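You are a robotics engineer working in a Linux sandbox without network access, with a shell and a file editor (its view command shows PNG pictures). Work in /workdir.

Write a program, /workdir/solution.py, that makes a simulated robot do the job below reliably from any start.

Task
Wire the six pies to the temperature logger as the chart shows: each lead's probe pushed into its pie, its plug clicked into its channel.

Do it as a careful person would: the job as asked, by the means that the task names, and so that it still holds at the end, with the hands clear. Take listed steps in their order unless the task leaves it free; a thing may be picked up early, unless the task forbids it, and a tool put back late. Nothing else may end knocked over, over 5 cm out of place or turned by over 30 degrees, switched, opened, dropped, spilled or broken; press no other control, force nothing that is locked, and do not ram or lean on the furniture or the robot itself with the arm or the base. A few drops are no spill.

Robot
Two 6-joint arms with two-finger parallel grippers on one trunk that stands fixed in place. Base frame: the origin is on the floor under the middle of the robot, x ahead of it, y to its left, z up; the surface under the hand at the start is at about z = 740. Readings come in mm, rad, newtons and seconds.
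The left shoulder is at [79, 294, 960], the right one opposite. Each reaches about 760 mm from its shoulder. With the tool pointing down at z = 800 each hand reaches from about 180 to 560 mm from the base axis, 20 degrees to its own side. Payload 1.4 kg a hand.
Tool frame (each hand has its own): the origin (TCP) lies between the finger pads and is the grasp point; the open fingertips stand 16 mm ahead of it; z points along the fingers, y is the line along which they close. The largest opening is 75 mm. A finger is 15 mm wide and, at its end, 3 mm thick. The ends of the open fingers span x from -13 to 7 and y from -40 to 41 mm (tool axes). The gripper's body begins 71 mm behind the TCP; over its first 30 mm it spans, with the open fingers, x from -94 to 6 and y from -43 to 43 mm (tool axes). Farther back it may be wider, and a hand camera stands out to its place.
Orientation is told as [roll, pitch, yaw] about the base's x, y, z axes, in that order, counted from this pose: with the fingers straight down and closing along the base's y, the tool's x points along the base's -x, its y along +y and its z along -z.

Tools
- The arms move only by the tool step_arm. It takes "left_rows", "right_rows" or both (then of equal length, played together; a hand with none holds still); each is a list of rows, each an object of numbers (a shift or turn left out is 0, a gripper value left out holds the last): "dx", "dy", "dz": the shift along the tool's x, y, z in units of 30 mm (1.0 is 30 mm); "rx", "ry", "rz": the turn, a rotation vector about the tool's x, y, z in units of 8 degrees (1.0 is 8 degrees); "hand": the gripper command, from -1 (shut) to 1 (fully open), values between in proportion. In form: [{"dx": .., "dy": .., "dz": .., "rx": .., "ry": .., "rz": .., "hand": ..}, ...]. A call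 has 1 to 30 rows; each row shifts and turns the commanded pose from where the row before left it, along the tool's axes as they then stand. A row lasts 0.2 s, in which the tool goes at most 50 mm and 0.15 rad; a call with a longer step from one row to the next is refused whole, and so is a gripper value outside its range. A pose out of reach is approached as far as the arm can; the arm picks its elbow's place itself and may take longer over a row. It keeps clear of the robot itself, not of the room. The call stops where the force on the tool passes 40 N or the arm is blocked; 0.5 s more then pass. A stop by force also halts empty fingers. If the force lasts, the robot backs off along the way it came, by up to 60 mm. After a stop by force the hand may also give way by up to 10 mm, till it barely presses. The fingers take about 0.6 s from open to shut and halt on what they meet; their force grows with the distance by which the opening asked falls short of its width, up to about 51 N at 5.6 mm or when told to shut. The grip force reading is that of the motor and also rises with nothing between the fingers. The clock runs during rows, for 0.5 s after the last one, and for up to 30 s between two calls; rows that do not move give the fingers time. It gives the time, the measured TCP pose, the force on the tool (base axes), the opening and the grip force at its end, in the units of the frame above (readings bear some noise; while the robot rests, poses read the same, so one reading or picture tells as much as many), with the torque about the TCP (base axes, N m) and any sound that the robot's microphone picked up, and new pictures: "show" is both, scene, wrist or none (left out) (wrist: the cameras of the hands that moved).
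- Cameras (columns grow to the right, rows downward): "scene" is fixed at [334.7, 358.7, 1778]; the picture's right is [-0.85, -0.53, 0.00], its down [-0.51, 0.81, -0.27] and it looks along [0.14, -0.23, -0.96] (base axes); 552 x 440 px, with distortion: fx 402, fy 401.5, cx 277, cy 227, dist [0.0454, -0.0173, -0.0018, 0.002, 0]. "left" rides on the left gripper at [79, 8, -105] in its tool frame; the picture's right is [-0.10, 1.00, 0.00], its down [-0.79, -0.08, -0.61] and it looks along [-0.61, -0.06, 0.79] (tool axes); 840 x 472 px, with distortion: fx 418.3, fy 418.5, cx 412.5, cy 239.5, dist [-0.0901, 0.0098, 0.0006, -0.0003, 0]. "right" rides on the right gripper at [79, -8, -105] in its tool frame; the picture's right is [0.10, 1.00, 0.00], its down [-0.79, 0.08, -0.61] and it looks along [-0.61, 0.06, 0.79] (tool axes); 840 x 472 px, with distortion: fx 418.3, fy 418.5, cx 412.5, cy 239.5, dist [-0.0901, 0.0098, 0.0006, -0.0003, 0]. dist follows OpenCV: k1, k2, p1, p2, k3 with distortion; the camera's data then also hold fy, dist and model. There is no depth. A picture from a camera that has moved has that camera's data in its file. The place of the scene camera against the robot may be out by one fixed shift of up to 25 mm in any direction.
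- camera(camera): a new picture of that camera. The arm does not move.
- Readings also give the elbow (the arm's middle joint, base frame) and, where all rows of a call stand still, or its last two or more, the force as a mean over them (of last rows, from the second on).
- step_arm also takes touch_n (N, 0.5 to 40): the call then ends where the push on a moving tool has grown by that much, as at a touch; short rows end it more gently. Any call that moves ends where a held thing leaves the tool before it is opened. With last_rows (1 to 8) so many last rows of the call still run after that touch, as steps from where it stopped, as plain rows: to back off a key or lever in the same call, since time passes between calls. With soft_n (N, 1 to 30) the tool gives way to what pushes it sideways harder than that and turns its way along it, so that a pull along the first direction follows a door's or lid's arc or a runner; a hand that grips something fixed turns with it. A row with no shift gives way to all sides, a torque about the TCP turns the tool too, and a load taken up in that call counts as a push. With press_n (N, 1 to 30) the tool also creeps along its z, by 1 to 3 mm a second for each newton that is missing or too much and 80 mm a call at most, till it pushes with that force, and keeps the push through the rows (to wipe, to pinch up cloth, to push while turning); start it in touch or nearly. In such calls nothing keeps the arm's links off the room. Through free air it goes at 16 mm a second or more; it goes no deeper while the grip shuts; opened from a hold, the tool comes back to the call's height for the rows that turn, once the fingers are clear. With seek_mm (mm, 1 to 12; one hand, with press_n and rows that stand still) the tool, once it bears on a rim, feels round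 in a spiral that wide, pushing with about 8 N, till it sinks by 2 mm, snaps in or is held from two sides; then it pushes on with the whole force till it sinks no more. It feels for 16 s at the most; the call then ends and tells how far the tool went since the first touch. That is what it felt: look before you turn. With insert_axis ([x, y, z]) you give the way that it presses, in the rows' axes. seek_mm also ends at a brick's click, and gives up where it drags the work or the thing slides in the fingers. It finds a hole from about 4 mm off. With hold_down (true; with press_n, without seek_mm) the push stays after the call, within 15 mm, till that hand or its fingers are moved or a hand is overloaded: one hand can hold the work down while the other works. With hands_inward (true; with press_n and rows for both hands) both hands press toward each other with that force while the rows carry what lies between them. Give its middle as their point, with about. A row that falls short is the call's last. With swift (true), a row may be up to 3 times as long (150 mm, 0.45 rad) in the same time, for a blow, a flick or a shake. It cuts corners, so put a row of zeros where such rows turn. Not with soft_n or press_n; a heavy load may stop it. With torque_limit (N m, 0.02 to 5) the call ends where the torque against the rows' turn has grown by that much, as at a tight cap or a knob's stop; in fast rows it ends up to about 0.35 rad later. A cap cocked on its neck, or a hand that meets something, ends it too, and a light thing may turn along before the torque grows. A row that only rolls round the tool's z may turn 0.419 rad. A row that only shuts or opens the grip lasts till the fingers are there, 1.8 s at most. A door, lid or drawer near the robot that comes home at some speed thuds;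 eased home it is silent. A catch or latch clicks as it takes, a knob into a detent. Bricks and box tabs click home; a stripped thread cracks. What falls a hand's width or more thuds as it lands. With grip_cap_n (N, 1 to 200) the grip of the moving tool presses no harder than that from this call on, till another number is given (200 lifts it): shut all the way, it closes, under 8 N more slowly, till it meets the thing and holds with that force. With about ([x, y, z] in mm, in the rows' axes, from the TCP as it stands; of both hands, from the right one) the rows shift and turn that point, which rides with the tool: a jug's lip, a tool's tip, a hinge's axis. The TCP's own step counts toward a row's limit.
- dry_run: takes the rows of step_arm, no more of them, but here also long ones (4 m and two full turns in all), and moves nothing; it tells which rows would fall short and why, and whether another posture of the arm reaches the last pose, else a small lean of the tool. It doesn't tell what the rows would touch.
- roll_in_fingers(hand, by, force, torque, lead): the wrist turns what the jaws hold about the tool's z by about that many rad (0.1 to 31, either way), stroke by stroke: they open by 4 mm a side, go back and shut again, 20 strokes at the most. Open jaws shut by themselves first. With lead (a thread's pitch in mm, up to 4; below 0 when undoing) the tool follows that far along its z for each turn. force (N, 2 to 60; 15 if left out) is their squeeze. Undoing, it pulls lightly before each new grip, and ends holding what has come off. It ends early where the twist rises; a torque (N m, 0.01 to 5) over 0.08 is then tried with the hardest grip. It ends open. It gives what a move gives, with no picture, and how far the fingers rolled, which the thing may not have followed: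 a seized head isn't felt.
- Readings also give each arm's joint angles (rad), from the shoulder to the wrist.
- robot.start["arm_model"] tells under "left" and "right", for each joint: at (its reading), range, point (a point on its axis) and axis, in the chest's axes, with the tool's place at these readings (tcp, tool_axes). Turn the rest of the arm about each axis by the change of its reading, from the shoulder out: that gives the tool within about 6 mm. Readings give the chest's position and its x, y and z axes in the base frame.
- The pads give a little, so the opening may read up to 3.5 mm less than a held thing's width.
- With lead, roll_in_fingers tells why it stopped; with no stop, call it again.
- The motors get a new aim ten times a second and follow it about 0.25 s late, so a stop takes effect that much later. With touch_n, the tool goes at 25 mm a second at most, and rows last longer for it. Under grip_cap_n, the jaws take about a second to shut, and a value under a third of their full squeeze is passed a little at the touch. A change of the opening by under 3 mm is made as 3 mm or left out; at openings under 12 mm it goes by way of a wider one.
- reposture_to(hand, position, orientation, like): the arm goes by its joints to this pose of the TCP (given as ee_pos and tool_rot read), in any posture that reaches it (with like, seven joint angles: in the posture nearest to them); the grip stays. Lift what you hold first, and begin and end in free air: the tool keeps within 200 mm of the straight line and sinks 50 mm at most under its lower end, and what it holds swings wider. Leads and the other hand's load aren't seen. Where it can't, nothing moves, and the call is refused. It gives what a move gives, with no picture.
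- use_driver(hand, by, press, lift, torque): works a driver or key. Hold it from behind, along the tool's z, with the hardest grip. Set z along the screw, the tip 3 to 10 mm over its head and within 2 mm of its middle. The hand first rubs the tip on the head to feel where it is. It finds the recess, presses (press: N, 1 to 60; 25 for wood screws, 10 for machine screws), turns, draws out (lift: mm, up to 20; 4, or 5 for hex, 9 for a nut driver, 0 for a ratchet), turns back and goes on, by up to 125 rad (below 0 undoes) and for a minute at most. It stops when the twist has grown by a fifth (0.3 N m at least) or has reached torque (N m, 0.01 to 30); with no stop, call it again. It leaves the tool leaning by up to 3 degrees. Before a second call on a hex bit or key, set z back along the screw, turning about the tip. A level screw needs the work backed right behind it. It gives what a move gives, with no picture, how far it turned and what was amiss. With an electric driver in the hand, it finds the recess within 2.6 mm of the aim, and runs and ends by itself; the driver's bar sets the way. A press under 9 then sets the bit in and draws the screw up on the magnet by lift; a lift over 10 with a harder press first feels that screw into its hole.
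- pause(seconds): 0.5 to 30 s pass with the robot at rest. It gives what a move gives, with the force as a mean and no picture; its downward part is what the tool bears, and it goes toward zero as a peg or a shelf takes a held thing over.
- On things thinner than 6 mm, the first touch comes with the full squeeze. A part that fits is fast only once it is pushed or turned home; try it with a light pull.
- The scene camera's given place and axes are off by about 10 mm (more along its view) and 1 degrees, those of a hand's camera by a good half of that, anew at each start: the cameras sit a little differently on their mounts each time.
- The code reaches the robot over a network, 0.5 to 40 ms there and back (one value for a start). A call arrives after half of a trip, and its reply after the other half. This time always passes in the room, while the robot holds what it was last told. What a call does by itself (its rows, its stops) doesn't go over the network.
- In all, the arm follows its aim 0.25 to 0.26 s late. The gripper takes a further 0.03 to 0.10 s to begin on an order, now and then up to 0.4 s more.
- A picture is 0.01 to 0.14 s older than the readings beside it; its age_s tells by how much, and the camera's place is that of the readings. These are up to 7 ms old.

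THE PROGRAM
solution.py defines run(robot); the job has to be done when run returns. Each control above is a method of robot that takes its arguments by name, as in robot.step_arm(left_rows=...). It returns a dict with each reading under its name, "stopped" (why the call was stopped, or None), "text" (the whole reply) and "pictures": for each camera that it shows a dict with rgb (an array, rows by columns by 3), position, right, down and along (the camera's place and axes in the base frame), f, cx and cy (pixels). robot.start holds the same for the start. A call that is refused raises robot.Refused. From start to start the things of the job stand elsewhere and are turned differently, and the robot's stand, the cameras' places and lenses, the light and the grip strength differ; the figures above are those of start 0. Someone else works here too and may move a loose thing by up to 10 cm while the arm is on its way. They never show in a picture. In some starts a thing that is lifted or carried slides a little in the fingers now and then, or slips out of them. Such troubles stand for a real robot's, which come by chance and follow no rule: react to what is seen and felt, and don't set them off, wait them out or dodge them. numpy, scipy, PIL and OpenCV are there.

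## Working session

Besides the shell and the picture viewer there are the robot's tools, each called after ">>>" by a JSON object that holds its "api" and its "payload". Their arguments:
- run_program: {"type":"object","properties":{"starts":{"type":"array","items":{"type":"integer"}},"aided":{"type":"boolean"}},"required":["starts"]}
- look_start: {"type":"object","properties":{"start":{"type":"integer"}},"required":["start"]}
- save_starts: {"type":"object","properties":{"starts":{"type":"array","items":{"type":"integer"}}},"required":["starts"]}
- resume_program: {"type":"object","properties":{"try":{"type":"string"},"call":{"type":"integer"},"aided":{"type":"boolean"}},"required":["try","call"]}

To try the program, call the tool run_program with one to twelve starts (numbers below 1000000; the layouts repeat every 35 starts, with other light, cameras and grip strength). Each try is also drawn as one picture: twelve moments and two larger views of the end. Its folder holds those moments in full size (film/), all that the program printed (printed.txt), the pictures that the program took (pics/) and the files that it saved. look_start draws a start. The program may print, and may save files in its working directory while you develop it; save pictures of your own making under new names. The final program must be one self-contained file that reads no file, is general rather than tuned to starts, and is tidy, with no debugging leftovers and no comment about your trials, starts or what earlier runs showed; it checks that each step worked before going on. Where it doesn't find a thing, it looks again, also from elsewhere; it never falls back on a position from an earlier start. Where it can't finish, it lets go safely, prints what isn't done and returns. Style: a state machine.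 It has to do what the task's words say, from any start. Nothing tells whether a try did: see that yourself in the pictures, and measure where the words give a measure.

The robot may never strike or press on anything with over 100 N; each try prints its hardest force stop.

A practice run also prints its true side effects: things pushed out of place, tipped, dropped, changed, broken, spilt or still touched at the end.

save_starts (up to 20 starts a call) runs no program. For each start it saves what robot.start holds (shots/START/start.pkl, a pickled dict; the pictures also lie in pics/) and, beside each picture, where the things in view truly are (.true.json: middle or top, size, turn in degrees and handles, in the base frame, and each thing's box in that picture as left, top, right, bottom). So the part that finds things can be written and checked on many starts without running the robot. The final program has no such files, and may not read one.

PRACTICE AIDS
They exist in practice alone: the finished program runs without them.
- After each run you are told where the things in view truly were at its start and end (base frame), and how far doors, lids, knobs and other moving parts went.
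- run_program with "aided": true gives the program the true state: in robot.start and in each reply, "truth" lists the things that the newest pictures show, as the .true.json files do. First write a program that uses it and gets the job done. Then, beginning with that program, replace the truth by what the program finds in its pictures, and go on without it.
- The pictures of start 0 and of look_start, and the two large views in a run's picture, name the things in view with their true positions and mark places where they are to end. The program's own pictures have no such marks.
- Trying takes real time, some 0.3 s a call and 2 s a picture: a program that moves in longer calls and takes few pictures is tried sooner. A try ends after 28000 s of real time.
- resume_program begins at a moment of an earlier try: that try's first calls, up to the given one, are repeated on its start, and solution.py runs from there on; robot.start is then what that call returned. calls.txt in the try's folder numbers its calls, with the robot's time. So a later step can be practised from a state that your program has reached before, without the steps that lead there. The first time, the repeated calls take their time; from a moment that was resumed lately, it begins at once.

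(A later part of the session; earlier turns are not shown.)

>>> {"api": "run_program", "payload": {"starts": [665,668,669,671,673,675,684,685,690,693,696,697], "aided": true}}

```text
start 665: the program ran to its end; ended at 1335 s after 1353 calls; force stops 2, the hardest at 40 N; side effects: none; picture: runs/062_start665/film.png
truly, at the start (base frame, mm): red lead middle [533.0, 528.0, 743.0]; red probe middle [404.0, 489.0, 746.0], turned -65.0 degrees; red plug middle [426.0, 457.0, 746.0], turned -65.0 degrees; blue lead middle [609.0, 324.0, 743.0]; blue probe middle [493.0, 390.0, 746.0], turned -112.0 degrees; blue plug middle [485.0, 353.0, 746.0], turned -112.0 degrees; green lead middle [584.0, 234.0, 743.0]; green probe middle [461.0, 289.0, 746.0], turned -106.0 degrees; green plug middle [457.0, 250.0, 746.0], turned -106.0 degrees; black lead middle [498.0, -160.0, 743.0]; black probe middle [372.0, -112.0, 746.0], turned -103.0 degrees; black plug middle [370.0, -150.0, 746.0], turned -103.0 degrees; white lead middle [580.0, -225.0, 743.0]; white probe middle [446.0, -222.0, 746.0], turned -83.0 degrees; white plug middle [456.0, -260.0, 746.0], turned -83.0 degrees; purple lead middle [537.0, -385.0, 743.0]
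truly, at the end (base frame, mm): red lead middle [457.0, 111.0, 841.0]; red probe middle [341.0, 143.0, 798.0], turned -144.0 degrees; red plug middle [500.0, 43.0, 807.0], turned 14.0 degrees; blue lead middle [504.0, 63.0, 832.0]; blue probe middle [422.0, 149.0, 798.0], turned -127.0 degrees; blue plug middle [505.0, -28.0, 807.0], turned -130.0 degrees; green lead middle [462.0, 73.0, 831.0]; green probe middle [346.0, 61.0, 798.0], turned 67.0 degrees; green plug middle [495.0, 115.0, 807.0], turned -96.0 degrees; black lead middle [468.0, 142.0, 816.0]; black probe middle [428.0, 67.0, 798.0], turned -4.0 degrees; black plug middle [498.0, 79.0, 807.0], turned 52.0 degrees; white lead middle [453.0, 34.0, 840.0]; white probe middle [352.0, -21.0, 798.0], turned -64.0 degrees; white plug middle [503.0, 7.0, 807.0], turned 21.0 degrees; purple lead middle [482.0, -38.0, 819.0]
push: the black plug does not snap in
lift: the blue probe sits too near the edge of the pads
approach: the black plug lies where the hand cannot take it
not done: the black plug

start 668: the program ran to its end; ended at 1046 s after 1146 calls; force stops 0; side effects: none; picture: runs/062_start668/film.png
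truly, at the start (base frame, mm): red lead middle [463.0, 359.0, 743.0]; red probe middle [332.0, 412.0, 746.0], turned -104.0 degrees; red plug middle [342.0, 370.0, 746.0], turned -108.0 degrees; blue lead middle [519.0, 331.0, 744.0]; blue probe middle [382.0, 302.0, 746.0], turned -75.0 degrees; blue plug middle [423.0, 250.0, 746.0], turned -63.0 degrees; green lead middle [434.0, 129.0, 743.0]; green probe middle [308.0, 166.0, 746.0], turned -104.0 degrees; green plug middle [305.0, 128.0, 746.0], turned -104.0 degrees; black lead middle [551.0, -160.0, 743.0]; black probe middle [426.0, -209.0, 746.0], turned -60.0 degrees; black plug middle [451.0, -239.0, 746.0], turned -60.0 degrees; white lead middle [404.0, -294.0, 743.0]; white probe middle [270.0, -289.0, 746.0], turned -84.0 degrees; white plug middle [280.0, -326.0, 746.0], turned -84.0 degrees; purple lead middle [438.0, -464.0, 743.0]
truly, at the end (base frame, mm): red lead middle [389.0, 6.0, 827.0]; red probe middle [279.0, 50.0, 798.0], turned -125.0 degrees; red plug middle [454.0, -16.0, 810.0], turned -55.0 degrees; blue lead middle [439.0, -19.0, 822.0]; blue probe middle [361.0, 48.0, 798.0], turned -117.0 degrees; blue plug middle [440.0, -86.0, 807.0], turned -91.0 degrees; green lead middle [378.0, 7.0, 823.0]; green probe middle [277.0, -32.0, 798.0], turned 96.0 degrees; green plug middle [469.0, 55.0, 807.0], turned -104.0 degrees; black lead middle [436.0, 40.0, 801.0]; black probe middle [359.0, -34.0, 798.0], turned -56.0 degrees; black plug middle [462.0, 20.0, 807.0], turned -95.0 degrees; white lead middle [379.0, -41.0, 826.0]; white probe middle [275.0, -114.0, 798.0], turned -15.0 degrees; white plug middle [447.0, -51.0, 807.0], turned -12.0 degrees; purple lead middle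 [418.0, -147.0, 810.0]
all six pies are wired

start 669: the program ran to its end; ended at 1012 s after 1126 calls; force stops 0; side effects: none; picture: runs/062_start669/film.png
truly, at the start (base frame, mm): red lead middle [373.0, 365.0, 746.0]; red probe middle [253.0, 422.0, 746.0], turned -109.0 degrees; red plug middle [246.0, 384.0, 746.0], turned -109.0 degrees; blue lead middle [526.0, 399.0, 743.0]; blue probe middle [404.0, 343.0, 746.0], turned -57.0 degrees; blue plug middle [430.0, 314.0, 746.0], turned -57.0 degrees; green lead middle [476.0, 175.0, 743.0]; green probe middle [359.0, 241.0, 746.0], turned -111.0 degrees; green plug middle [351.0, 203.0, 746.0], turned -111.0 degrees; black lead middle [562.0, -205.0, 742.0]; black probe middle [438.0, -188.0, 746.0], turned -92.0 degrees; black plug middle [443.0, -227.0, 746.0], turned -92.0 degrees; white lead middle [369.0, -226.0, 742.0]; white probe middle [243.0, -177.0, 746.0], turned -84.0 degrees; white plug middle [253.0, -214.0, 746.0], turned -84.0 degrees; purple lead middle [425.0, -410.0, 743.0]
truly, at the end (base frame, mm): red lead middle [381.0, 39.0, 836.0]; red probe middle [279.0, 94.0, 798.0], turned -40.0 degrees; red plug middle [452.0, 48.0, 807.0], turned -9.0 degrees; blue lead middle [453.0, 24.0, 830.0]; blue probe middle [361.0, 96.0, 798.0], turned -121.0 degrees; blue plug middle [467.0, -23.0, 807.0], turned -5.0 degrees; green lead middle [384.0, 62.0, 826.0]; green probe middle [282.0, 12.0, 798.0], turned 165.0 degrees; green plug middle [436.0, 118.0, 807.0], turned -97.0 degrees; black lead middle [409.0, 114.0, 813.0]; black probe middle [364.0, 15.0, 798.0], turned -49.0 degrees; black plug middle [444.0, 83.0, 807.0], turned 46.0 degrees;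 white lead middle [395.0, -2.0, 816.0]; white probe middle [285.0, -70.0, 798.0], turned -20.0 degrees; white plug middle [459.0, 13.0, 807.0], turned -58.0 degrees; purple lead middle [426.0, -55.0, 821.0]
all six pies are wired

start 671: the program ran to its end; ended at 1034 s after 1126 calls; force stops 0; side effects: none; picture: runs/062_start671/film.png
truly, at the start (base frame, mm): red lead middle [476.0, 477.0, 747.0]; red probe middle [350.0, 519.0, 746.0], turned -101.0 degrees; red plug middle [349.0, 480.0, 746.0], turned -102.0 degrees; blue lead middle [560.0, 496.0, 743.0]; blue probe middle [436.0, 446.0, 746.0], turned -60.0 degrees; blue plug middle [461.0, 417.0, 746.0], turned -60.0 degrees; green lead middle [467.0, 415.0, 743.0]; green probe middle [343.0, 362.0, 746.0], turned -59.0 degrees; green plug middle [368.0, 333.0, 746.0], turned -58.0 degrees; black lead middle [616.0, -81.0, 743.0]; black probe middle [483.0, -89.0, 746.0], turned -80.0 degrees; black plug middle [495.0, -125.0, 746.0], turned -80.0 degrees; white lead middle [632.0, -158.0, 743.0]; white probe middle [500.0, -186.0, 746.0], turned -68.0 degrees; white plug middle [520.0, -219.0, 746.0], turned -68.0 degrees; purple lead middle [508.0, -251.0, 742.0]
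truly, at the end (base frame, mm): red lead middle [515.0, 159.0, 838.0]; red probe middle [394.0, 185.0, 798.0], turned -92.0 degrees; red plug middle [582.0, 145.0, 807.0], turned 7.0 degrees; blue lead middle [552.0, 158.0, 839.0]; blue probe middle [476.0, 189.0, 801.0], turned -124.0 degrees; blue plug middle [585.0, 74.0, 807.0], turned -138.0 degrees; green lead middle [487.0, 180.0, 829.0]; green probe middle [398.0, 103.0, 798.0], turned 106.0 degrees; green plug middle [578.0, 217.0, 807.0], turned -113.0 degrees; black lead middle [526.0, 207.0, 815.0]; black probe middle [480.0, 107.0, 798.0], turned -57.0 degrees; black plug middle [580.0, 181.0, 807.0], turned -22.0 degrees; white lead middle [492.0, 121.0, 829.0]; white probe middle [403.0, 22.0, 798.0], turned -59.0 degrees; white plug middle [583.0, 109.0, 807.0], turned -2.0 degrees; purple lead middle [570.0, -8.0, 817.0]
lift: the blue probe sits too near the edge of the pads
all six pies are wired

start 673: the program ran to its end; ended at 977 s after 1078 calls; force stops 0; side effects: none; picture: runs/062_start673/film.png
truly, at the start (base frame, mm): red lead middle [516.0, 541.0, 743.0]; red probe middle [382.0, 555.0, 746.0], turned -88.0 degrees; red plug middle [390.0, 517.0, 746.0], turned -88.0 degrees; blue lead middle [413.0, 394.0, 744.0]; blue probe middle [282.0, 396.0, 746.0], turned 85.0 degrees; blue plug middle [296.0, 354.0, 746.0], turned 108.0 degrees; green lead middle [418.0, 320.0, 743.0]; green probe middle [288.0, 296.0, 746.0], turned -74.0 degrees; green plug middle [300.0, 270.0, 746.0], turned -75.0 degrees; black lead middle [528.0, -141.0, 743.0]; black probe middle [399.0, -105.0, 746.0], turned -97.0 degrees; black plug middle [400.0, -144.0,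 746.0], turned -97.0 degrees; white lead middle [490.0, -244.0, 743.0]; white probe middle [361.0, -208.0, 746.0], turned -98.0 degrees; white plug middle [362.0, -246.0, 746.0], turned -98.0 degrees; purple lead middle [471.0, -331.0, 743.0]
truly, at the end (base frame, mm): red lead middle [389.0, 59.0, 841.0]; red probe middle [290.0, 147.0, 798.0], turned -148.0 degrees; red plug middle [476.0, 71.0, 807.0], turned 66.0 degrees; blue lead middle [441.0, 85.0, 828.0]; blue probe middle [372.0, 142.0, 798.0], turned 75.0 degrees; blue plug middle [471.0, -1.0, 807.0], turned -141.0 degrees; green lead middle [395.0, 127.0, 832.0]; green probe middle [286.0, 65.0, 798.0], turned 83.0 degrees; green plug middle [482.0, 143.0, 807.0], turned -97.0 degrees; black lead middle [443.0, 142.0, 815.0]; black probe middle [368.0, 61.0, 798.0], turned -48.0 degrees; black plug middle [479.0, 107.0, 807.0], turned -66.0 degrees; white lead middle [398.0, 57.0, 830.0]; white probe middle [282.0, -17.0, 798.0], turned -17.0 degrees; white plug middle [474.0, 35.0, 807.0], turned 24.0 degrees; purple lead middle [426.0, -21.0, 822.0]
all six pies are wired

start 675: the program ran to its end; ended at 944 s after 1053 calls; force stops 0; side effects: none; picture: runs/062_start675/film.png
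truly, at the start (base frame, mm): red lead middle [430.0, 549.0, 743.0]; red probe middle [296.0, 533.0, 746.0], turned -75.0 degrees; red plug middle [312.0, 498.0, 746.0], turned -75.0 degrees; blue lead middle [583.0, 425.0, 744.0]; blue probe middle [443.0, 440.0, 746.0], turned -87.0 degrees; blue plug middle [465.0, 405.0, 746.0], turned -95.0 degrees; green lead middle [506.0, 376.0, 743.0]; green probe middle [375.0, 390.0, 746.0], turned -88.0 degrees; green plug middle [378.0, 352.0, 746.0], turned -86.0 degrees; black lead middle [464.0, -61.0, 743.0]; black probe middle [333.0, -89.0, 746.0], turned -69.0 degrees; black plug middle [353.0, -123.0, 746.0], turned -69.0 degrees; white lead middle [583.0, -205.0, 743.0]; white probe middle [455.0, -166.0, 746.0], turned -98.0 degrees; white plug middle [455.0, -205.0, 746.0], turned -98.0 degrees; purple lead middle [544.0, -283.0, 743.0]
truly, at the end (base frame, mm): red lead middle [468.0, 187.0, 832.0]; red probe middle [351.0, 219.0, 798.0], turned -137.0 degrees; red plug middle [533.0, 146.0, 807.0], turned -14.0 degrees; blue lead middle [525.0, 167.0, 828.0]; blue probe middle [433.0, 216.0, 798.0], turned -121.0 degrees; blue plug middle [534.0, 75.0, 807.0], turned 21.0 degrees; green lead middle [446.0, 207.0, 834.0]; green probe middle [348.0, 137.0, 798.0], turned 118.0 degrees; green plug middle [531.0, 218.0, 807.0], turned -80.0 degrees; black lead middle [485.0, 220.0, 813.0]; black probe middle [430.0, 134.0, 798.0], turned -44.0 degrees; black plug middle [532.0, 182.0, 807.0], turned 32.0 degrees; white lead middle [459.0, 133.0, 828.0]; white probe middle [346.0, 55.0, 798.0], turned -54.0 degrees; white plug middle [533.0, 110.0, 807.0], turned -31.0 degrees; purple lead middle [491.0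, 52.0, 821.0]
all six pies are wired

start 684: the program ran to its end; ended at 1043 s after 1147 calls; force stops 0; side effects: none; picture: runs/062_start684/film.png
truly, at the start (base frame, mm): red lead middle [385.0, 367.0, 743.0]; red probe middle [267.0, 433.0, 746.0], turned -111.0 degrees; red plug middle [260.0, 395.0, 746.0], turned -111.0 degrees; blue lead middle [402.0, 318.0, 744.0]; blue probe middle [272.0, 345.0, 746.0], turned -102.0 degrees; blue plug middle [275.0, 313.0, 746.0], turned -94.0 degrees; green lead middle [487.0, 126.0, 743.0]; green probe middle [390.0, 218.0, 746.0], turned -125.0 degrees; green plug middle [373.0, 184.0, 746.0], turned -125.0 degrees; black lead middle [388.0, -177.0, 743.0]; black probe middle [254.0, -187.0, 746.0], turned -77.0 degrees; black plug middle [268.0, -222.0, 746.0], turned -77.0 degrees; white lead middle [452.0, -241.0, 743.0]; white probe middle [321.0, -270.0, 746.0], turned -69.0 degrees; white plug middle [340.0, -304.0, 746.0], turned -69.0 degrees; purple lead middle [465.0, -354.0, 743.0]
truly, at the end (base frame, mm): red lead middle [403.0, 53.0, 824.0]; red probe middle [297.0, 83.0, 798.0], turned -139.0 degrees; red plug middle [468.0, 6.0, 807.0], turned 69.0 degrees; blue lead middle [465.0, 9.0, 827.0]; blue probe middle [379.0, 79.0, 798.0], turned -113.0 degrees; blue plug middle [468.0, -67.0, 807.0], turned -57.0 degrees; green lead middle [394.0, 41.0, 827.0]; green probe middle [293.0, 1.0, 798.0], turned 43.0 degrees; green plug middle [469.0, 77.0, 807.0], turned -101.0 degrees; black lead middle [448.0, 76.0, 815.0]; black probe middle [375.0, -3.0, 798.0], turned -22.0 degrees; black plug middle [469.0, 42.0, 807.0], turned -64.0 degrees; white lead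 middle [403.0, -5.0, 830.0]; white probe middle [289.0, -81.0, 798.0], turned -53.0 degrees; white plug middle [469.0, -31.0, 807.0], turned -39.0 degrees; purple lead middle [426.0, -89.0, 820.0]
all six pies are wired

start 685: the program ran to its end; ended at 980 s after 1071 calls; force stops 0; side effects: none; picture: runs/062_start685/film.png
truly, at the start (base frame, mm): red lead middle [422.0, 410.0, 743.0]; red probe middle [290.0, 436.0, 746.0], turned -93.0 degrees; red plug middle [294.0, 398.0, 746.0], turned -94.0 degrees; blue lead middle [436.0, 336.0, 743.0]; blue probe middle [302.0, 336.0, 746.0], turned -82.0 degrees; blue plug middle [313.0, 300.0, 746.0], turned -82.0 degrees; green lead middle [498.0, 178.0, 743.0]; green probe middle [397.0, 266.0, 746.0], turned -122.0 degrees; green plug middle [381.0, 230.0, 746.0], turned -122.0 degrees; black lead middle [540.0, -189.0, 743.0]; black probe middle [407.0, -172.0, 746.0], turned -89.0 degrees; black plug middle [414.0, -210.0, 746.0], turned -89.0 degrees; white lead middle [545.0, -268.0, 743.0]; white probe middle [413.0, -288.0, 746.0], turned -73.0 degrees; white plug middle [429.0, -323.0, 746.0], turned -73.0 degrees; purple lead middle [526.0, -383.0, 743.0]
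truly, at the end (base frame, mm): red lead middle [382.0, 53.0, 832.0]; red probe middle [281.0, 106.0, 798.0], turned -124.0 degrees; red plug middle [442.0, 37.0, 807.0], turned -40.0 degrees; blue lead middle [433.0, 10.0, 834.0]; blue probe middle [363.0, 103.0, 798.0], turned -112.0 degrees; blue plug middle [447.0, -34.0, 807.0], turned -68.0 degrees; green lead middle [372.0, 94.0, 822.0]; green probe middle [278.0, 24.0, 798.0], turned 168.0 degrees; green plug middle [437.0, 109.0, 807.0], turned -101.0 degrees; black lead middle [404.0, 111.0, 816.0]; black probe middle [360.0, 21.0, 798.0], turned -19.0 degrees; black plug middle [440.0, 73.0, 807.0], turned -18.0 degrees; white lead middle [381.0, 24.0, 835.0]; white probe middle [275.0, -58.0, 798.0], turned -24.0 degrees; white plug middle [445.0, 1.0, 807.0], turned 27.0 degrees; purple lead middle [418.0, -77.0, 818.0]
all six pies are wired

start 690: the program ran to its end; ended at 955 s after 1068 calls; force stops 1, the hardest at 40 N; side effects: none; picture: runs/062_start690/film.png
truly, at the start (base frame, mm): red lead middle [409.0, 408.0, 743.0]; red probe middle [276.0, 397.0, 746.0], turned -77.0 degrees; red plug middle [290.0, 361.0, 746.0], turned -77.0 degrees; blue lead middle [473.0, 222.0, 743.0]; blue probe middle [355.0, 286.0, 746.0], turned -111.0 degrees; blue plug middle [348.0, 250.0, 746.0], turned -107.0 degrees; green lead middle [359.0, 193.0, 743.0]; green probe middle [226.0, 207.0, 746.0], turned -87.0 degrees; green plug middle [233.0, 169.0, 746.0], turned -87.0 degrees; black lead middle [492.0, -253.0, 742.0]; black probe middle [389.0, -210.0, 746.0], turned -112.0 degrees; black plug middle [381.0, -247.0, 746.0], turned -112.0 degrees; white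 lead middle [434.0, -347.0, 743.0]; white probe middle [303.0, -317.0, 746.0], turned -94.0 degrees; white plug middle [306.0, -356.0, 746.0], turned -94.0 degrees; purple lead middle [505.0, -468.0, 743.0]
truly, at the end (base frame, mm): red lead middle [337.0, 36.0, 818.0]; red probe middle [241.0, 62.0, 798.0], turned -167.0 degrees; red plug middle [423.0, 8.0, 807.0], turned 46.0 degrees; blue lead middle [387.0, -24.0, 815.0]; blue probe middle [323.0, 58.0, 798.0], turned -119.0 degrees; blue plug middle [420.0, -64.0, 807.0], turned -20.0 degrees; green lead middle [337.0, 47.0, 823.0]; green probe middle [237.0, -20.0, 798.0], turned 128.0 degrees; green plug middle [427.0, 80.0, 807.0], turned -103.0 degrees; black lead middle [391.0, 72.0, 823.0]; black probe middle [319.0, -24.0, 798.0], turned -58.0 degrees; black plug middle [425.0, 44.0, 807.0], turned -61.0 degrees; white lead middle [350.0, -18.0, 825.0]; white probe middle [234.0, -102.0, 798.0], turned -66.0 degrees; white plug middle [422.0, -27.0, 807.0], turned -37.0 degrees; purple lead middle [381.0, -101.0, 822.0]
all six pies are wired

start 693: the program ran to its end; ended at 1065 s after 1157 calls; force stops 0; side effects: none; picture: runs/062_start693/film.png
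truly, at the start (base frame, mm): red lead middle [528.0, 426.0, 744.0]; red probe middle [405.0, 484.0, 746.0], turned -119.0 degrees; red plug middle [413.0, 462.0, 746.0], turned -124.0 degrees; blue lead middle [518.0, 442.0, 743.0]; blue probe middle [397.0, 384.0, 746.0], turned -54.0 degrees; blue plug middle [425.0, 355.0, 746.0], turned -60.0 degrees; green lead middle [427.0, 329.0, 742.0]; green probe middle [291.0, 334.0, 746.0], turned -68.0 degrees; green plug middle [311.0, 301.0, 746.0], turned -68.0 degrees; black lead middle [444.0, -144.0, 744.0]; black probe middle [313.0, -116.0, 746.0], turned -95.0 degrees; black plug middle [317.0, -153.0, 746.0], turned -88.0 degrees; white lead middle [386.0, -194.0, 743.0]; white probe middle [254.0, -216.0, 746.0], turned -73.0 degrees; white plug middle [271.0, -250.0, 746.0], turned -72.0 degrees; purple lead middle [467.0, -415.0, 743.0]
truly, at the end (base frame, mm): red lead middle [393.0, 92.0, 837.0]; red probe middle [285.0, 123.0, 798.0], turned 53.0 degrees; red plug middle [460.0, 81.0, 807.0], turned 135.0 degrees; blue lead middle [427.0, 62.0, 818.0]; blue probe middle [367.0, 123.0, 798.0], turned -112.0 degrees; blue plug middle [464.0, 9.0, 807.0], turned -112.0 degrees; green lead middle [399.0, 90.0, 830.0]; green plug middle [455.0, 153.0, 807.0], turned -93.0 degrees; black lead middle [420.0, 140.0, 817.0]; black probe middle [367.0, 41.0, 798.0], turned -46.0 degrees; black plug middle [458.0, 117.0, 807.0], turned -37.0 degrees; white lead middle [402.0, 51.0, 830.0]; white probe middle [285.0, -41.0, 798.0], turned -53.0 degrees; white plug middle [462.0, 45.0, 807.0], turned -66.0 degrees; purple lead middle [428.0, -29.0, 822.0]; purple probe middle [367.0, -41.0, 798.0], turned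 -90.0 degrees
pick: the blue plug has moved
all six pies are wired

start 696: the program ran to its end; ended at 1075 s after 1179 calls; force stops 0; side effects: none; picture: runs/062_start696/film.png
truly, at the start (base frame, mm): red lead middle [446.0, 317.0, 743.0]; red probe middle [325.0, 382.0, 746.0], turned -112.0 degrees; red plug middle [324.0, 342.0, 746.0], turned -107.0 degrees; blue lead middle [449.0, 243.0, 743.0]; blue probe middle [320.0, 282.0, 746.0], turned -101.0 degrees; blue plug middle [322.0, 244.0, 746.0], turned -95.0 degrees; green lead middle [540.0, 118.0, 743.0]; green probe middle [430.0, 195.0, 746.0], turned -116.0 degrees; green plug middle [419.0, 158.0, 746.0], turned -116.0 degrees; black lead middle [447.0, -178.0, 743.0]; black probe middle [313.0, -186.0, 746.0], turned -78.0 degrees; black plug middle [327.0, -222.0, 746.0], turned -78.0 degrees; white lead middle [578.0, -228.0, 743.0]; white probe middle [445.0, -215.0, 746.0], turned -87.0 degrees; white plug middle [452.0, -253.0, 746.0], turned -87.0 degrees; purple lead middle [443.0, -416.0, 743.0]
truly, at the end (base frame, mm): red lead middle [460.0, 54.0, 818.0]; red probe middle [344.0, 59.0, 798.0], turned -115.0 degrees; red plug middle [530.0, -9.0, 807.0], turned -20.0 degrees; blue lead middle [492.0, -25.0, 816.0]; blue probe middle [426.0, 60.0, 798.0], turned -114.0 degrees; blue plug middle [525.0, -81.0, 807.0], turned 46.0 degrees; green lead middle [476.0, -12.0, 828.0]; green probe middle [346.0, -23.0, 798.0], turned 30.0 degrees; green plug middle [534.0, 63.0, 807.0], turned -99.0 degrees; black lead middle [505.0, 60.0, 812.0]; black probe middle [428.0, -22.0, 798.0], turned -58.0 degrees; black plug middle [532.0, 27.0, 807.0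], turned -58.0 degrees; white lead middle [464.0, -26.0, 830.0]; white probe middle [347.0, -105.0, 798.0], turned -69.0 degrees; white plug middle [528.0, -45.0, 808.0], turned -45.0 degrees; purple lead middle [504.0, -125.0, 803.0]
all six pies are wired

start 697: the program ran to its end; ended at 1159 s after 1238 calls; force stops 0; side effects: none; picture: runs/062_start697/film.png
truly, at the start (base frame, mm): red lead middle [506.0, 410.0, 743.0]; red probe middle [369.0, 424.0, 746.0], turned -90.0 degrees; red plug middle [383.0, 390.0, 746.0], turned -82.0 degrees; blue lead middle [502.0, 374.0, 743.0]; blue probe middle [366.0, 338.0, 746.0], turned -68.0 degrees; blue plug middle [398.0, 310.0, 746.0], turned -73.0 degrees; green lead middle [517.0, 200.0, 743.0]; green probe middle [385.0, 221.0, 746.0], turned -91.0 degrees; green plug middle [390.0, 183.0, 746.0], turned -91.0 degrees; black lead middle [417.0, -197.0, 743.0]; black probe middle [287.0, -163.0, 746.0], turned -96.0 degrees; black plug middle [289.0, -201.0, 746.0], turned -96.0 degrees; white lead middle [506.0, -323.0, 743.0]; white probe middle [386.0, -262.0, 746.0], turned -108.0 degrees; white plug middle [380.0, -300.0, 746.0], turned -108.0 degrees; purple lead middle [556.0, -442.0, 743.0]
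truly, at the end (base frame, mm): red lead middle [456.0, 66.0, 827.0]; red plug middle [528.0, 44.0, 807.0], turned -106.0 degrees; blue lead middle [479.0, 36.0, 819.0]; blue probe middle [415.0, 107.0, 798.0], turned -139.0 degrees; blue plug middle [530.0, -28.0, 807.0], turned -100.0 degrees; green lead middle [448.0, 77.0, 829.0]; green probe middle [338.0, 21.0, 798.0], turned 121.0 degrees; green plug middle [527.0, 116.0, 807.0], turned -95.0 degrees; black lead middle [489.0, 111.0, 807.0]; black probe middle [419.0, 26.0, 798.0], turned -53.0 degrees; black plug middle [528.0, 80.0, 807.0], turned 6.0 degrees; white lead middle [462.0, -52.0, 813.0]; white probe middle [342.0, -61.0, 798.0], turned -70.0 degrees; white plug middle [530.0, 8.0, 807.0], turned -16.0 degrees; purple lead middle [499.0, -85.0, 800.0]; purple probe middle [424.0, -56.0, 798.0], turned -106.0 degrees
seek: the blue plug is not found
approach: the blue plug lies where the hand cannot take it
approach: the blue plug lies where the hand cannot take it
not done: the blue plug
```

```bash
cd /workdir; ls runs | tail -15; wc -l dev/p*.py; wc -l runs/062_start665/log.txt runs/062_start697/log.txt
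```

```text
060_start663
060_start664
061_start642
062_start665
062_start668
062_start669
062_start671
062_start673
062_start675
062_start684
062_start685
062_start690
062_start693
062_start696
062_start697
   328 dev/p1_geom.py
   392 dev/p2_arm.py
   330 dev/p3_ends.py
   298 dev/p4_survey.py
   329 dev/p5_pick.py
   152 dev/p6_pivot.py
   324 dev/p7_insert.py
   247 dev/p8_job.py
    12 dev/pic.py
    13 dev/plot.py
  2425 total
  1107 runs/062_start665/log.txt
  1032 runs/062_start697/log.txt
  2139 total
```

```bash
cd /workdir; cat dev/p7_insert.py
```

```text
# ---------------------------------------------------------------- putting an end into its hole

FEELING_FORCE = 4.0
TESTING_FORCE = {"plug": 10.0, "probe": 5.5}
# Where the tip is set down, one touch after the other: beyond the hole as the camera sees it, and to its side.
TOUCHES = np.array([[5, 0, 0], [0, 0, 0], [0, 0, 0], [-2, 0, 0], [2, 0, 0], [-4, 1, 0], [-6, 0, 0], [4, -1, 0]])
# Half axes and height of the tip's rounds about a hole: inside a pie's rim for leads that lie, above it for those that hang.
BRUSHED = {"plug": [(26, 18, 2.5)], "probe": [(18, 18, 2.5), (40, 40, 10)]}
OVER_ENDS, OVER_LEADS = 915, 1020        # heights of the TCP that clear the standing ends, and any loop of their leads


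def upright_pose(held, tip, stance):
    """Pose of the hand that holds an end with its tip at a point.

    A stance is the hand's compass direction and the degrees by which the end leans from upright along it."""
    yaw, lean = np.moveaxis(stance, -1, 0)
    R = leaning(yaw, swing_of(held))
    R = rot(np.radians(lean)[..., None] * R[..., 1]) @ rot(np.cross(turn(R, held.axis), -UP)) @ R
    return tip - turn(R, held.tip), R


def stances(rig, arm, held, index, leans=(0,)):
    """Stances over a hole, and their merit: 1 with ample room, 0 or less with none."""
    hole, offsets = rig.holes[index], np.array(list(itertools.product(range(-40, 41, 10), leans)), float)
    options = offsets + [heading(hole - arm.base), 0]
    over = lambda height: upright_pose(held, hole + height * UP, options)
    depth = PIN_LENGTH[held.kind]
    q, room = arm.reading_for(*over(-depth - 12))[2:]
    room = np.minimum(room, arm.room(*over(25)))
    gap = hand_clearance(rig, *over(-depth), RELEASE_OPENING)
    cramped = np.clip(.05 - room_from_frame(*arm.pushing(q, -20 * UP, held.tip), arm.side), 0, .15)
    merit = np.minimum(np.minimum((room - .02) / .07, (gap + 8) / 16), 1) - np.abs(offsets) @ [.005, .25]
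    return options, np.where(room > .005, merit - 3 * cramped * np.clip(merit, 0, 1), -2)


def plan_swing(rig, arm, held, index):
    """The least swing that will do for a hole, the one that suits it best, and the largest."""
    swings = np.arange(22, 59, 3)
    merit = stances(rig, arm, swung(held, swings[:, None]), index)[1].max(1)
    good = swings[merit > min(.05, merit.max() - .3)]
    least, most = good.min() - 1, good.max() + 1
    wanted = min(max(31, least + 9), least + .45 * (most - least))
    H.log("swings", merit.round(1).tolist(), least, wanted, most)  # dev
    return min(least, wanted - 5), wanted, min(most + 1, max(42, wanted + 7))


def choose_stance(rig, arm, held, index, tried):
    """The best stance over a hole, if possible one that differs from those that were tried."""
    hole = rig.holes[index]
    options, merit = stances(rig, arm, held, index, leans=(0, -2.5, 2.5, -4.5, 4.5))
    worn = sum(np.abs(options[:, 0] - stance[0]) < 15 for stance in tried)
    for k in np.argsort(.6 * worn - merit)[:20]:
        H.log("stance", options[k], f"merit {merit[k]:.2f}")  # dev
        heights = 26, -PIN_LENGTH[held.kind] - 15
        if merit[k] > -.8 and arm.reaches(*(upright_pose(held, hole + height * UP, options[k]) for height in heights)):
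            return options[k]
    raise Trouble("the hand has no room over the hole")


def hover(rig, arm, held, index, tried):
    """Bring the held end upright over its hole, wherever that is now; the hole's place and the stance."""
    top, moved = rig.tops[index // 6], True
    low = np.interp(swing_of(held), (42, 54), (26, 16))      # any higher, the hole would be out of the picture
    for _ in range(4):
        hole, stance = rig.holes[index], choose_stance(rig, arm, held, index, tried)
        nearer = hole - 60 * unit((hole - arm.base) * [1, 1, 0])
        over = lambda height: nearest_in_reach(arm, *upright_pose(held, hole + height * UP, stance),
                                               upright_pose(swung(held, 55), nearer + height * UP, stance))
        if rig.standing:
            arm.move(over(80), over(50), over(low))
        else:
            p, R = arm.pose          # a low way drags the lead's other end least
            arm.move(nearest_in_reach(arm, np.r_[p[:2], over(26)[0][2]], R, over(26)), over(26), over(low))
        seen = top.sight(arm.look(), index, hole)
        if not moved or seen is not None and norm(seen - hole) < 8:
            return hole if seen is None else seen, stance
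        arm.move(over(80), viewpoint(arm, np.r_[top.pose[:2], top.z], 290, stance[0], 15, ahead=14))
        top.track(arm.look())
        moved = norm(rig.holes[index] - hole) > 5
    raise Trouble("the %s keeps moving" % top.name)


def tip_of(arm, held):
    return held.carried(*arm.pose).tip


def lift_off(arm, height):
    """Read positions that take the tool straight up to a height."""
    p = arm.read_pose[0]
    return np.array([p] + [np.r_[p[:2], height]] * 2)


def touch_down(arm, held, p, R):
    """Set the tip down at a read pose and lean on it lightly.

    It comes in from one side each time, so that the joints' friction and play act alike."""
    way_in = np.array([[-4, 5, 9], [-4, 5, 9], [0, 0, 6], [0, 0, 3], [0, 0, 0], [0, 0, -3], [0, 0, -3]])
    way_in = p + way_in @ about_z(heading(p - arm.base)).T
    arm.press((np.vstack([lift_off(arm, p[2] + 9), way_in]), R), np.zeros(3))
    arm.press(arm.read_pose, [-FEELING_FORCE * UP] * 2, held.tip)


def brush_aside(arm, held, top, p, R):
    """Take the tip from the top round a read pose, so that no lead stays to be pinched at the hole."""
    p, start = np.r_[p[:2], arm.read_pose[0][2]], heading(arm.read_pose[0] - p) - top.pose[2]
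    circle = about_z(start + np.arange(0, 361, 36))[..., 0] + UP
    rounds = [np.vstack([circle * size, circle[0] * [*size[:2], 10]]) for size in BRUSHED[held.kind]]
    way = np.vstack(rounds + [circle[0] * [12, 12, 10]]) @ about_z(top.pose[2]).T
    room = np.minimum(arm.kin.solve(p + way, R, arm.q)[1], room_from_frame(p + way, R, arm.side))
    way[room < .03, :2] *= .45
    arm.press((np.vstack([lift_off(arm, p[2] + 4), p + way]), R), np.zeros(3))
    H.log("brushed", arm.read_pose[0] - p - way[-1], arm.force, f"room {room.min():.2f}")  # dev


def is_caught(arm, held):
    """Whether the tip stays put when it is pushed to either side with hardly any weight on it."""
    p, R = arm.read_pose
    for sign, limit in ((1, 9), (-1, 13)):
        before = arm.read_pose[0]
        arm.press((p, R), [3 * sign * R[:, 1] - 1.5 * UP] * 2, held.tip)
        H.log("caught", f"{abs((arm.read_pose[0] - before) @ R[:, 1]):.1f}", arm.read_pose[0] - p, arm.force)  # dev
        if abs((arm.read_pose[0] - before) @ R[:, 1]) > limit:
            return False
    arm.press((p, R), [-FEELING_FORCE * UP] * 2, held.tip)
    return True


def works_in(arm, held, level, miss):
    """Stir the tip toward a hole close by and push on it; whether it sinks below the top's level and is held there."""
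    down, depth = -FEELING_FORCE * UP, lambda: level - tip_of(arm, held)[2]
    p, R = arm.read_pose
    if depth() < 5:
        sideways = np.r_[np.linspace(1.2, 2.2, 8), 0][:, None] * about_z(45 * np.arange(9))[..., 0]
        arm.press((p + np.clip(miss, -2, 2), R), down + sideways, held.tip)
        H.log("stir", f"{depth():.1f}", arm.read_pose[0] - p, arm.force)  # dev
    if depth() < 1:
        return False
    p, R = arm.read_pose
    arm.press((p - 2.5 * UP, R), [-TESTING_FORCE[held.kind] * UP] * 3, held.tip)
    H.log("sink", f"{depth():.1f}", arm.force)  # dev
    return arm.rig.snapped or depth() > 4.5 and is_caught(arm, held)


def enter(rig, arm, colour, held, index, hole, stance):
    """Try to bring the tip of the held end into its hole; the end in the tool frame, and whether it is in.

    The tip is first set down just beyond the hole, where the camera sees both on one level.
    Each further touch is aimed by what the last one missed."""
    top = rig.tops[index // 6]
    arm.nudge(*upright_pose(held, hole + 13 * UP, stance))
    view = arm.look()
    held, seen = in_hand_again(view, colour, held), top.sight(view, index, hole)
    hole = hole if seen is None else seen
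    H.draw(view, [held.carried(*arm.pose)], "aim", 130, 2, [hole])  # dev
    axes, level, upright = about_z(heading(hole - view.pos)), hole[2], held.axis
    p, R = arm.reading_near(*upright_pose(held, hole, stance))
    for count, offset in enumerate(TOUCHES @ axes.T):
        touch_down(arm, held, p + offset, R)
        view = arm.look()
        held = in_hand_again(view, colour, held)
        if count > 1 and held.kind == "probe":
            held = swung_as_seen(view, colour, held)
        if angle_between(held.axis, upright) > 5.5:
            break
        tip = tip_of(arm, held)
        seen = top.sight(view, index, hole)
        before = hole  # dev
        if seen is not None:
            hole = view.on_plane(view.project(seen), tip[2])
        miss = np.clip(hole - tip, -10, 10) * [1, 1, 0]
        ahead, aside, _ = miss @ axes
        H.log("touch", count, f"miss {ahead:.1f} {aside:.1f} seen {seen is not None} depth {level - tip[2]:.1f} by reading", (before - tip) @ axes, arm.force)  # dev
        H.draw(view, [held.carried(*arm.pose)], "touch", 130, 2, [tip + miss])  # dev
        p = p + offset + miss
        if seen is not None and (ahead < -3 or abs(aside) > 2.5):
            level = tip[2]
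            if count == 0:
                brush_aside(arm, held, top, p, R)
        elif (count or held.kind == "probe" and level - tip[2] > 4) and works_in(arm, held, level, miss):
            return held, True
    arm.press((lift_off(arm, p[2] + 15), R), np.zeros(3))
    return held, False


def strokes(kind, far_to_go):
    """The pushes that take an end home: force, and for each row a lean, its direction and a share of sideways force.

    Leaning takes a binding end through the line of its hole. While it has far to go, that is done gently
    and a little at a time, for the tool lurches aside if it sinks far at once."""
    for force in (12, 16, 20) if kind == "plug" else (8, 12, 16, 20):
        yield (force,)
        for lean, way in itertools.product((3, 5, 7), range(180, 540, 60)):
            if kind == "probe" and force in (12, 16) and far_to_go():
                yield force - 1, (lean, lean), way
    sway, row = np.r_[.5, np.ones(14), .5, 0], np.arange(17)
    for force in (20, 24, 28, 32):
        yield force, 2.5 * sway, 75 * row, .25 * sway[:, None] * about_z(30 * row - 90)[..., 0]


def push_home(rig, arm, held, index):
    """Push an entered end down, harder and harder, until it snaps in and once more; whether it did."""
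    p, R = arm.read_pose
    tip, axes = R @ held.tip, about_z(bearing(R))
    to_go = lambda: held.carried(*arm.pose).front[2] - rig.holes[index, 2]

    def press(force, lean=(0, 0, 0), way=0, sideways=np.zeros(3), ahead=2):
        leans = rot(np.radians(lean)[:, None] * about_z(way)[..., 0] @ axes.T)
        places = np.r_[p[:2], arm.read_pose[0][2] - ahead] + tip - leans @ tip
        reply = arm.press((places, leans @ R), -force * (UP + sideways @ axes.T), held.tip)
        H.log("press", force, f"depth {PIN_LENGTH[held.kind] - to_go():.1f}", arm.read_pose[0] - p, arm.force, len(lean), reply["stopped"], rig.snapped, *(lean[0], way) if len(lean) == 2 else ())  # dev
        return holding(arm) and not reply["stopped"] and norm((arm.read_pose[0] - places[-1])[:2]) < 7 + force / 4

    for force, *sway in strokes(held.kind, lambda: to_go() > 14):
        if not press(force, *sway):
            break
        if rig.snapped:
            press(min(force + 4, max(force, 24)))
            break
        if held.kind == "probe" and to_go() > PIN_LENGTH["probe"] - 5.5:
            press(4, ahead=0)
            raise Trouble("the needle does not go in")
    if holding(arm):
        if force > 12 and arm.force[2] > force / 2:
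            press(force / 2, ahead=0)
        press(4, ahead=0)
    arm.relax()
    return rig.snapped


def take_again(rig, arm, colour, held, index, tip):
    """Grip an end that stands part of the way in its hole; the end in the tool frame, or None if it is not there."""
    held = swung(End(held.kind, GRIP + GRIP_TO_FRONT[held.kind] * UP, UP), swing_of(held))
    top, stance = rig.tops[index // 6], choose_stance(rig, arm, held, index, [])
    for back in (110, 45, 22, 8, 0):
        p, R = upright_pose(held, tip, stance)
        if back > 40:
            arm.move(nearest_in_reach(arm, p - back * R[:, 2], R, (p, R)), step=22, opening=RELEASE_OPENING + 4)
        else:
            arm.settle(p - back * R[:, 2], R, tolerance=1.2, rounds=2)
        if 0 < back < 100:
            view, spans = arm.look(), (4 + back // 3, 3 + back // 6)
            hole = top.sight(view, index, np.r_[tip[:2], top.z])
            if hole is not None and norm((hole - tip)[:2]) > 6:
                tip = np.r_[hole[:2], tip[2]]
            found = standing_end(view, colour, held.kind, tip + PIN_LENGTH[held.kind] * UP, spans)
            H.log("standing", back, found.tip - tip, f"q{found.quality:.2f}")  # dev
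            H.draw(view, [found], "standing", 100)  # dev
            if found.quality < .35:
                return None
            tip = found.tip
    arm.stay(opening=0, grip_cap_n=FULL_GRIP)
    return in_hand(arm.look(), colour, held, (6, 3, 1, 0, 1), (4, 2.5, 2, .7, 2), trust=.5)


def climb(arm, *waypoints):
    """Take the hand up through poses, a short way at a time. If a loop holds it back, it tries on all sides of that place."""
    path, ways_out, caught = arm.path(waypoints, 22), [90 * arm.side, -90 * arm.side, 0, 180], None
    while path:
        if arm.rig.drive({arm: path[:2]}, contact=True)["stopped"]:
            raise Trouble("something is in the %s hand's way" % arm.name)
        path = path[2:]
        if arm.commanded[0][2] - arm.read_pose[0][2] > 22 and arm.force[2] < -4:
            H.log("HELD BACK", arm.read_pose[0], arm.commanded[0] - arm.read_pose[0], arm.force); arm.rig.robot.camera(camera="scene")  # dev
            arm.relax()
            if not ways_out:
                raise Trouble("the %s hand is caught in a lead" % arm.name)
            caught = p, R = caught or (arm.pose[0] - 10 * UP, arm.pose[1])
            beside = nearest_in_reach(arm, p + about_z(bearing(R) + ways_out.pop(0)) @ [70, 0, 0], R, caught)
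            arm.move(caught, beside, step=15, contact=True)
            path = arm.path([nearest_in_reach(arm, np.r_[beside[0][:2], waypoints[-1][0][2]], R, waypoints[-1])], 22)


def withdraw(arm):
    """Open the fingers and draw them back along their length, so that they slip out from under any lead."""
    arm.stay(2, opening=RELEASE_OPENING)
    p, R = arm.pose
    drawn = lambda height: nearest_in_reach(arm, p + R[:, 2] * height / R[2, 2], R, (p + height * UP, R))
    arm.move(drawn(18), step=12)
    climb(arm, drawn(45), drawn(OVER_ENDS - p[2]))


def rise(arm, height):
    """Take the hand up to a height, and somewhat back along its fingers, so that a lead on them slips off their tips."""
    p, R = arm.pose
    way = UP - R[:, 2]
    easy = np.r_[arm.base[:2] + 280 * unit((p - arm.base)[:2]), height], leaning(bearing(R), 25)
    climb(arm, nearest_in_reach(arm, p + way * max(height - p[2], 0) / way[2], R, easy))


def draw_out(arm):
    """Lift the held end straight up, out of any hole that it is in; whether it came."""
    p, R = arm.pose
    for height in (12, 25, 40):
        arm.nudge(p + height * UP, R, free=False)
        if arm.pose[0][2] - p[2] < height - 11:
            return False
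    return True


def tip_logger(rig, arm, held, flat, forces):
    """Pull a plug that is fast in the logger toward the robot, so that the logger's rear comes off the table.

    flat is the read pose at which it stands flat. The forces follow each other until it has tipped far enough."""
    back, leftward, _ = about_z(rig.logger[2]).T
    moved = lambda: (flat[0] - arm.read_pose[0]) @ back
    for force in forces:
        tipped = rot(-leftward * np.clip(moved() + force / 3, 0, 18) / 70) @ flat[1]
        arm.press((flat[0], tipped), [force * (.5 * UP - back)] * 2, held.grip)
        H.log("tip", force, arm.read_pose[0] - flat[0], arm.force, arm.torque * 10, np.degrees(rotvec(arm.read_pose[1] @ flat[1].T)), arm.width)  # dev
        if force > forces[0] and moved() > 15 or not holding(arm):
            break


def tow(arm, way):
    """Draw the held end along just over the table, unless its lead holds it back; whether it came."""
    p, R = arm.pose
    for distance in range(18, 91, 18):
        arm.nudge(p + distance * way, R, free=False)
        H.log("tow", distance, arm.pose[0] - p, arm.force)  # dev
        if (arm.pose[0] - p) @ way < distance - 25:
            return False
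    return True
```

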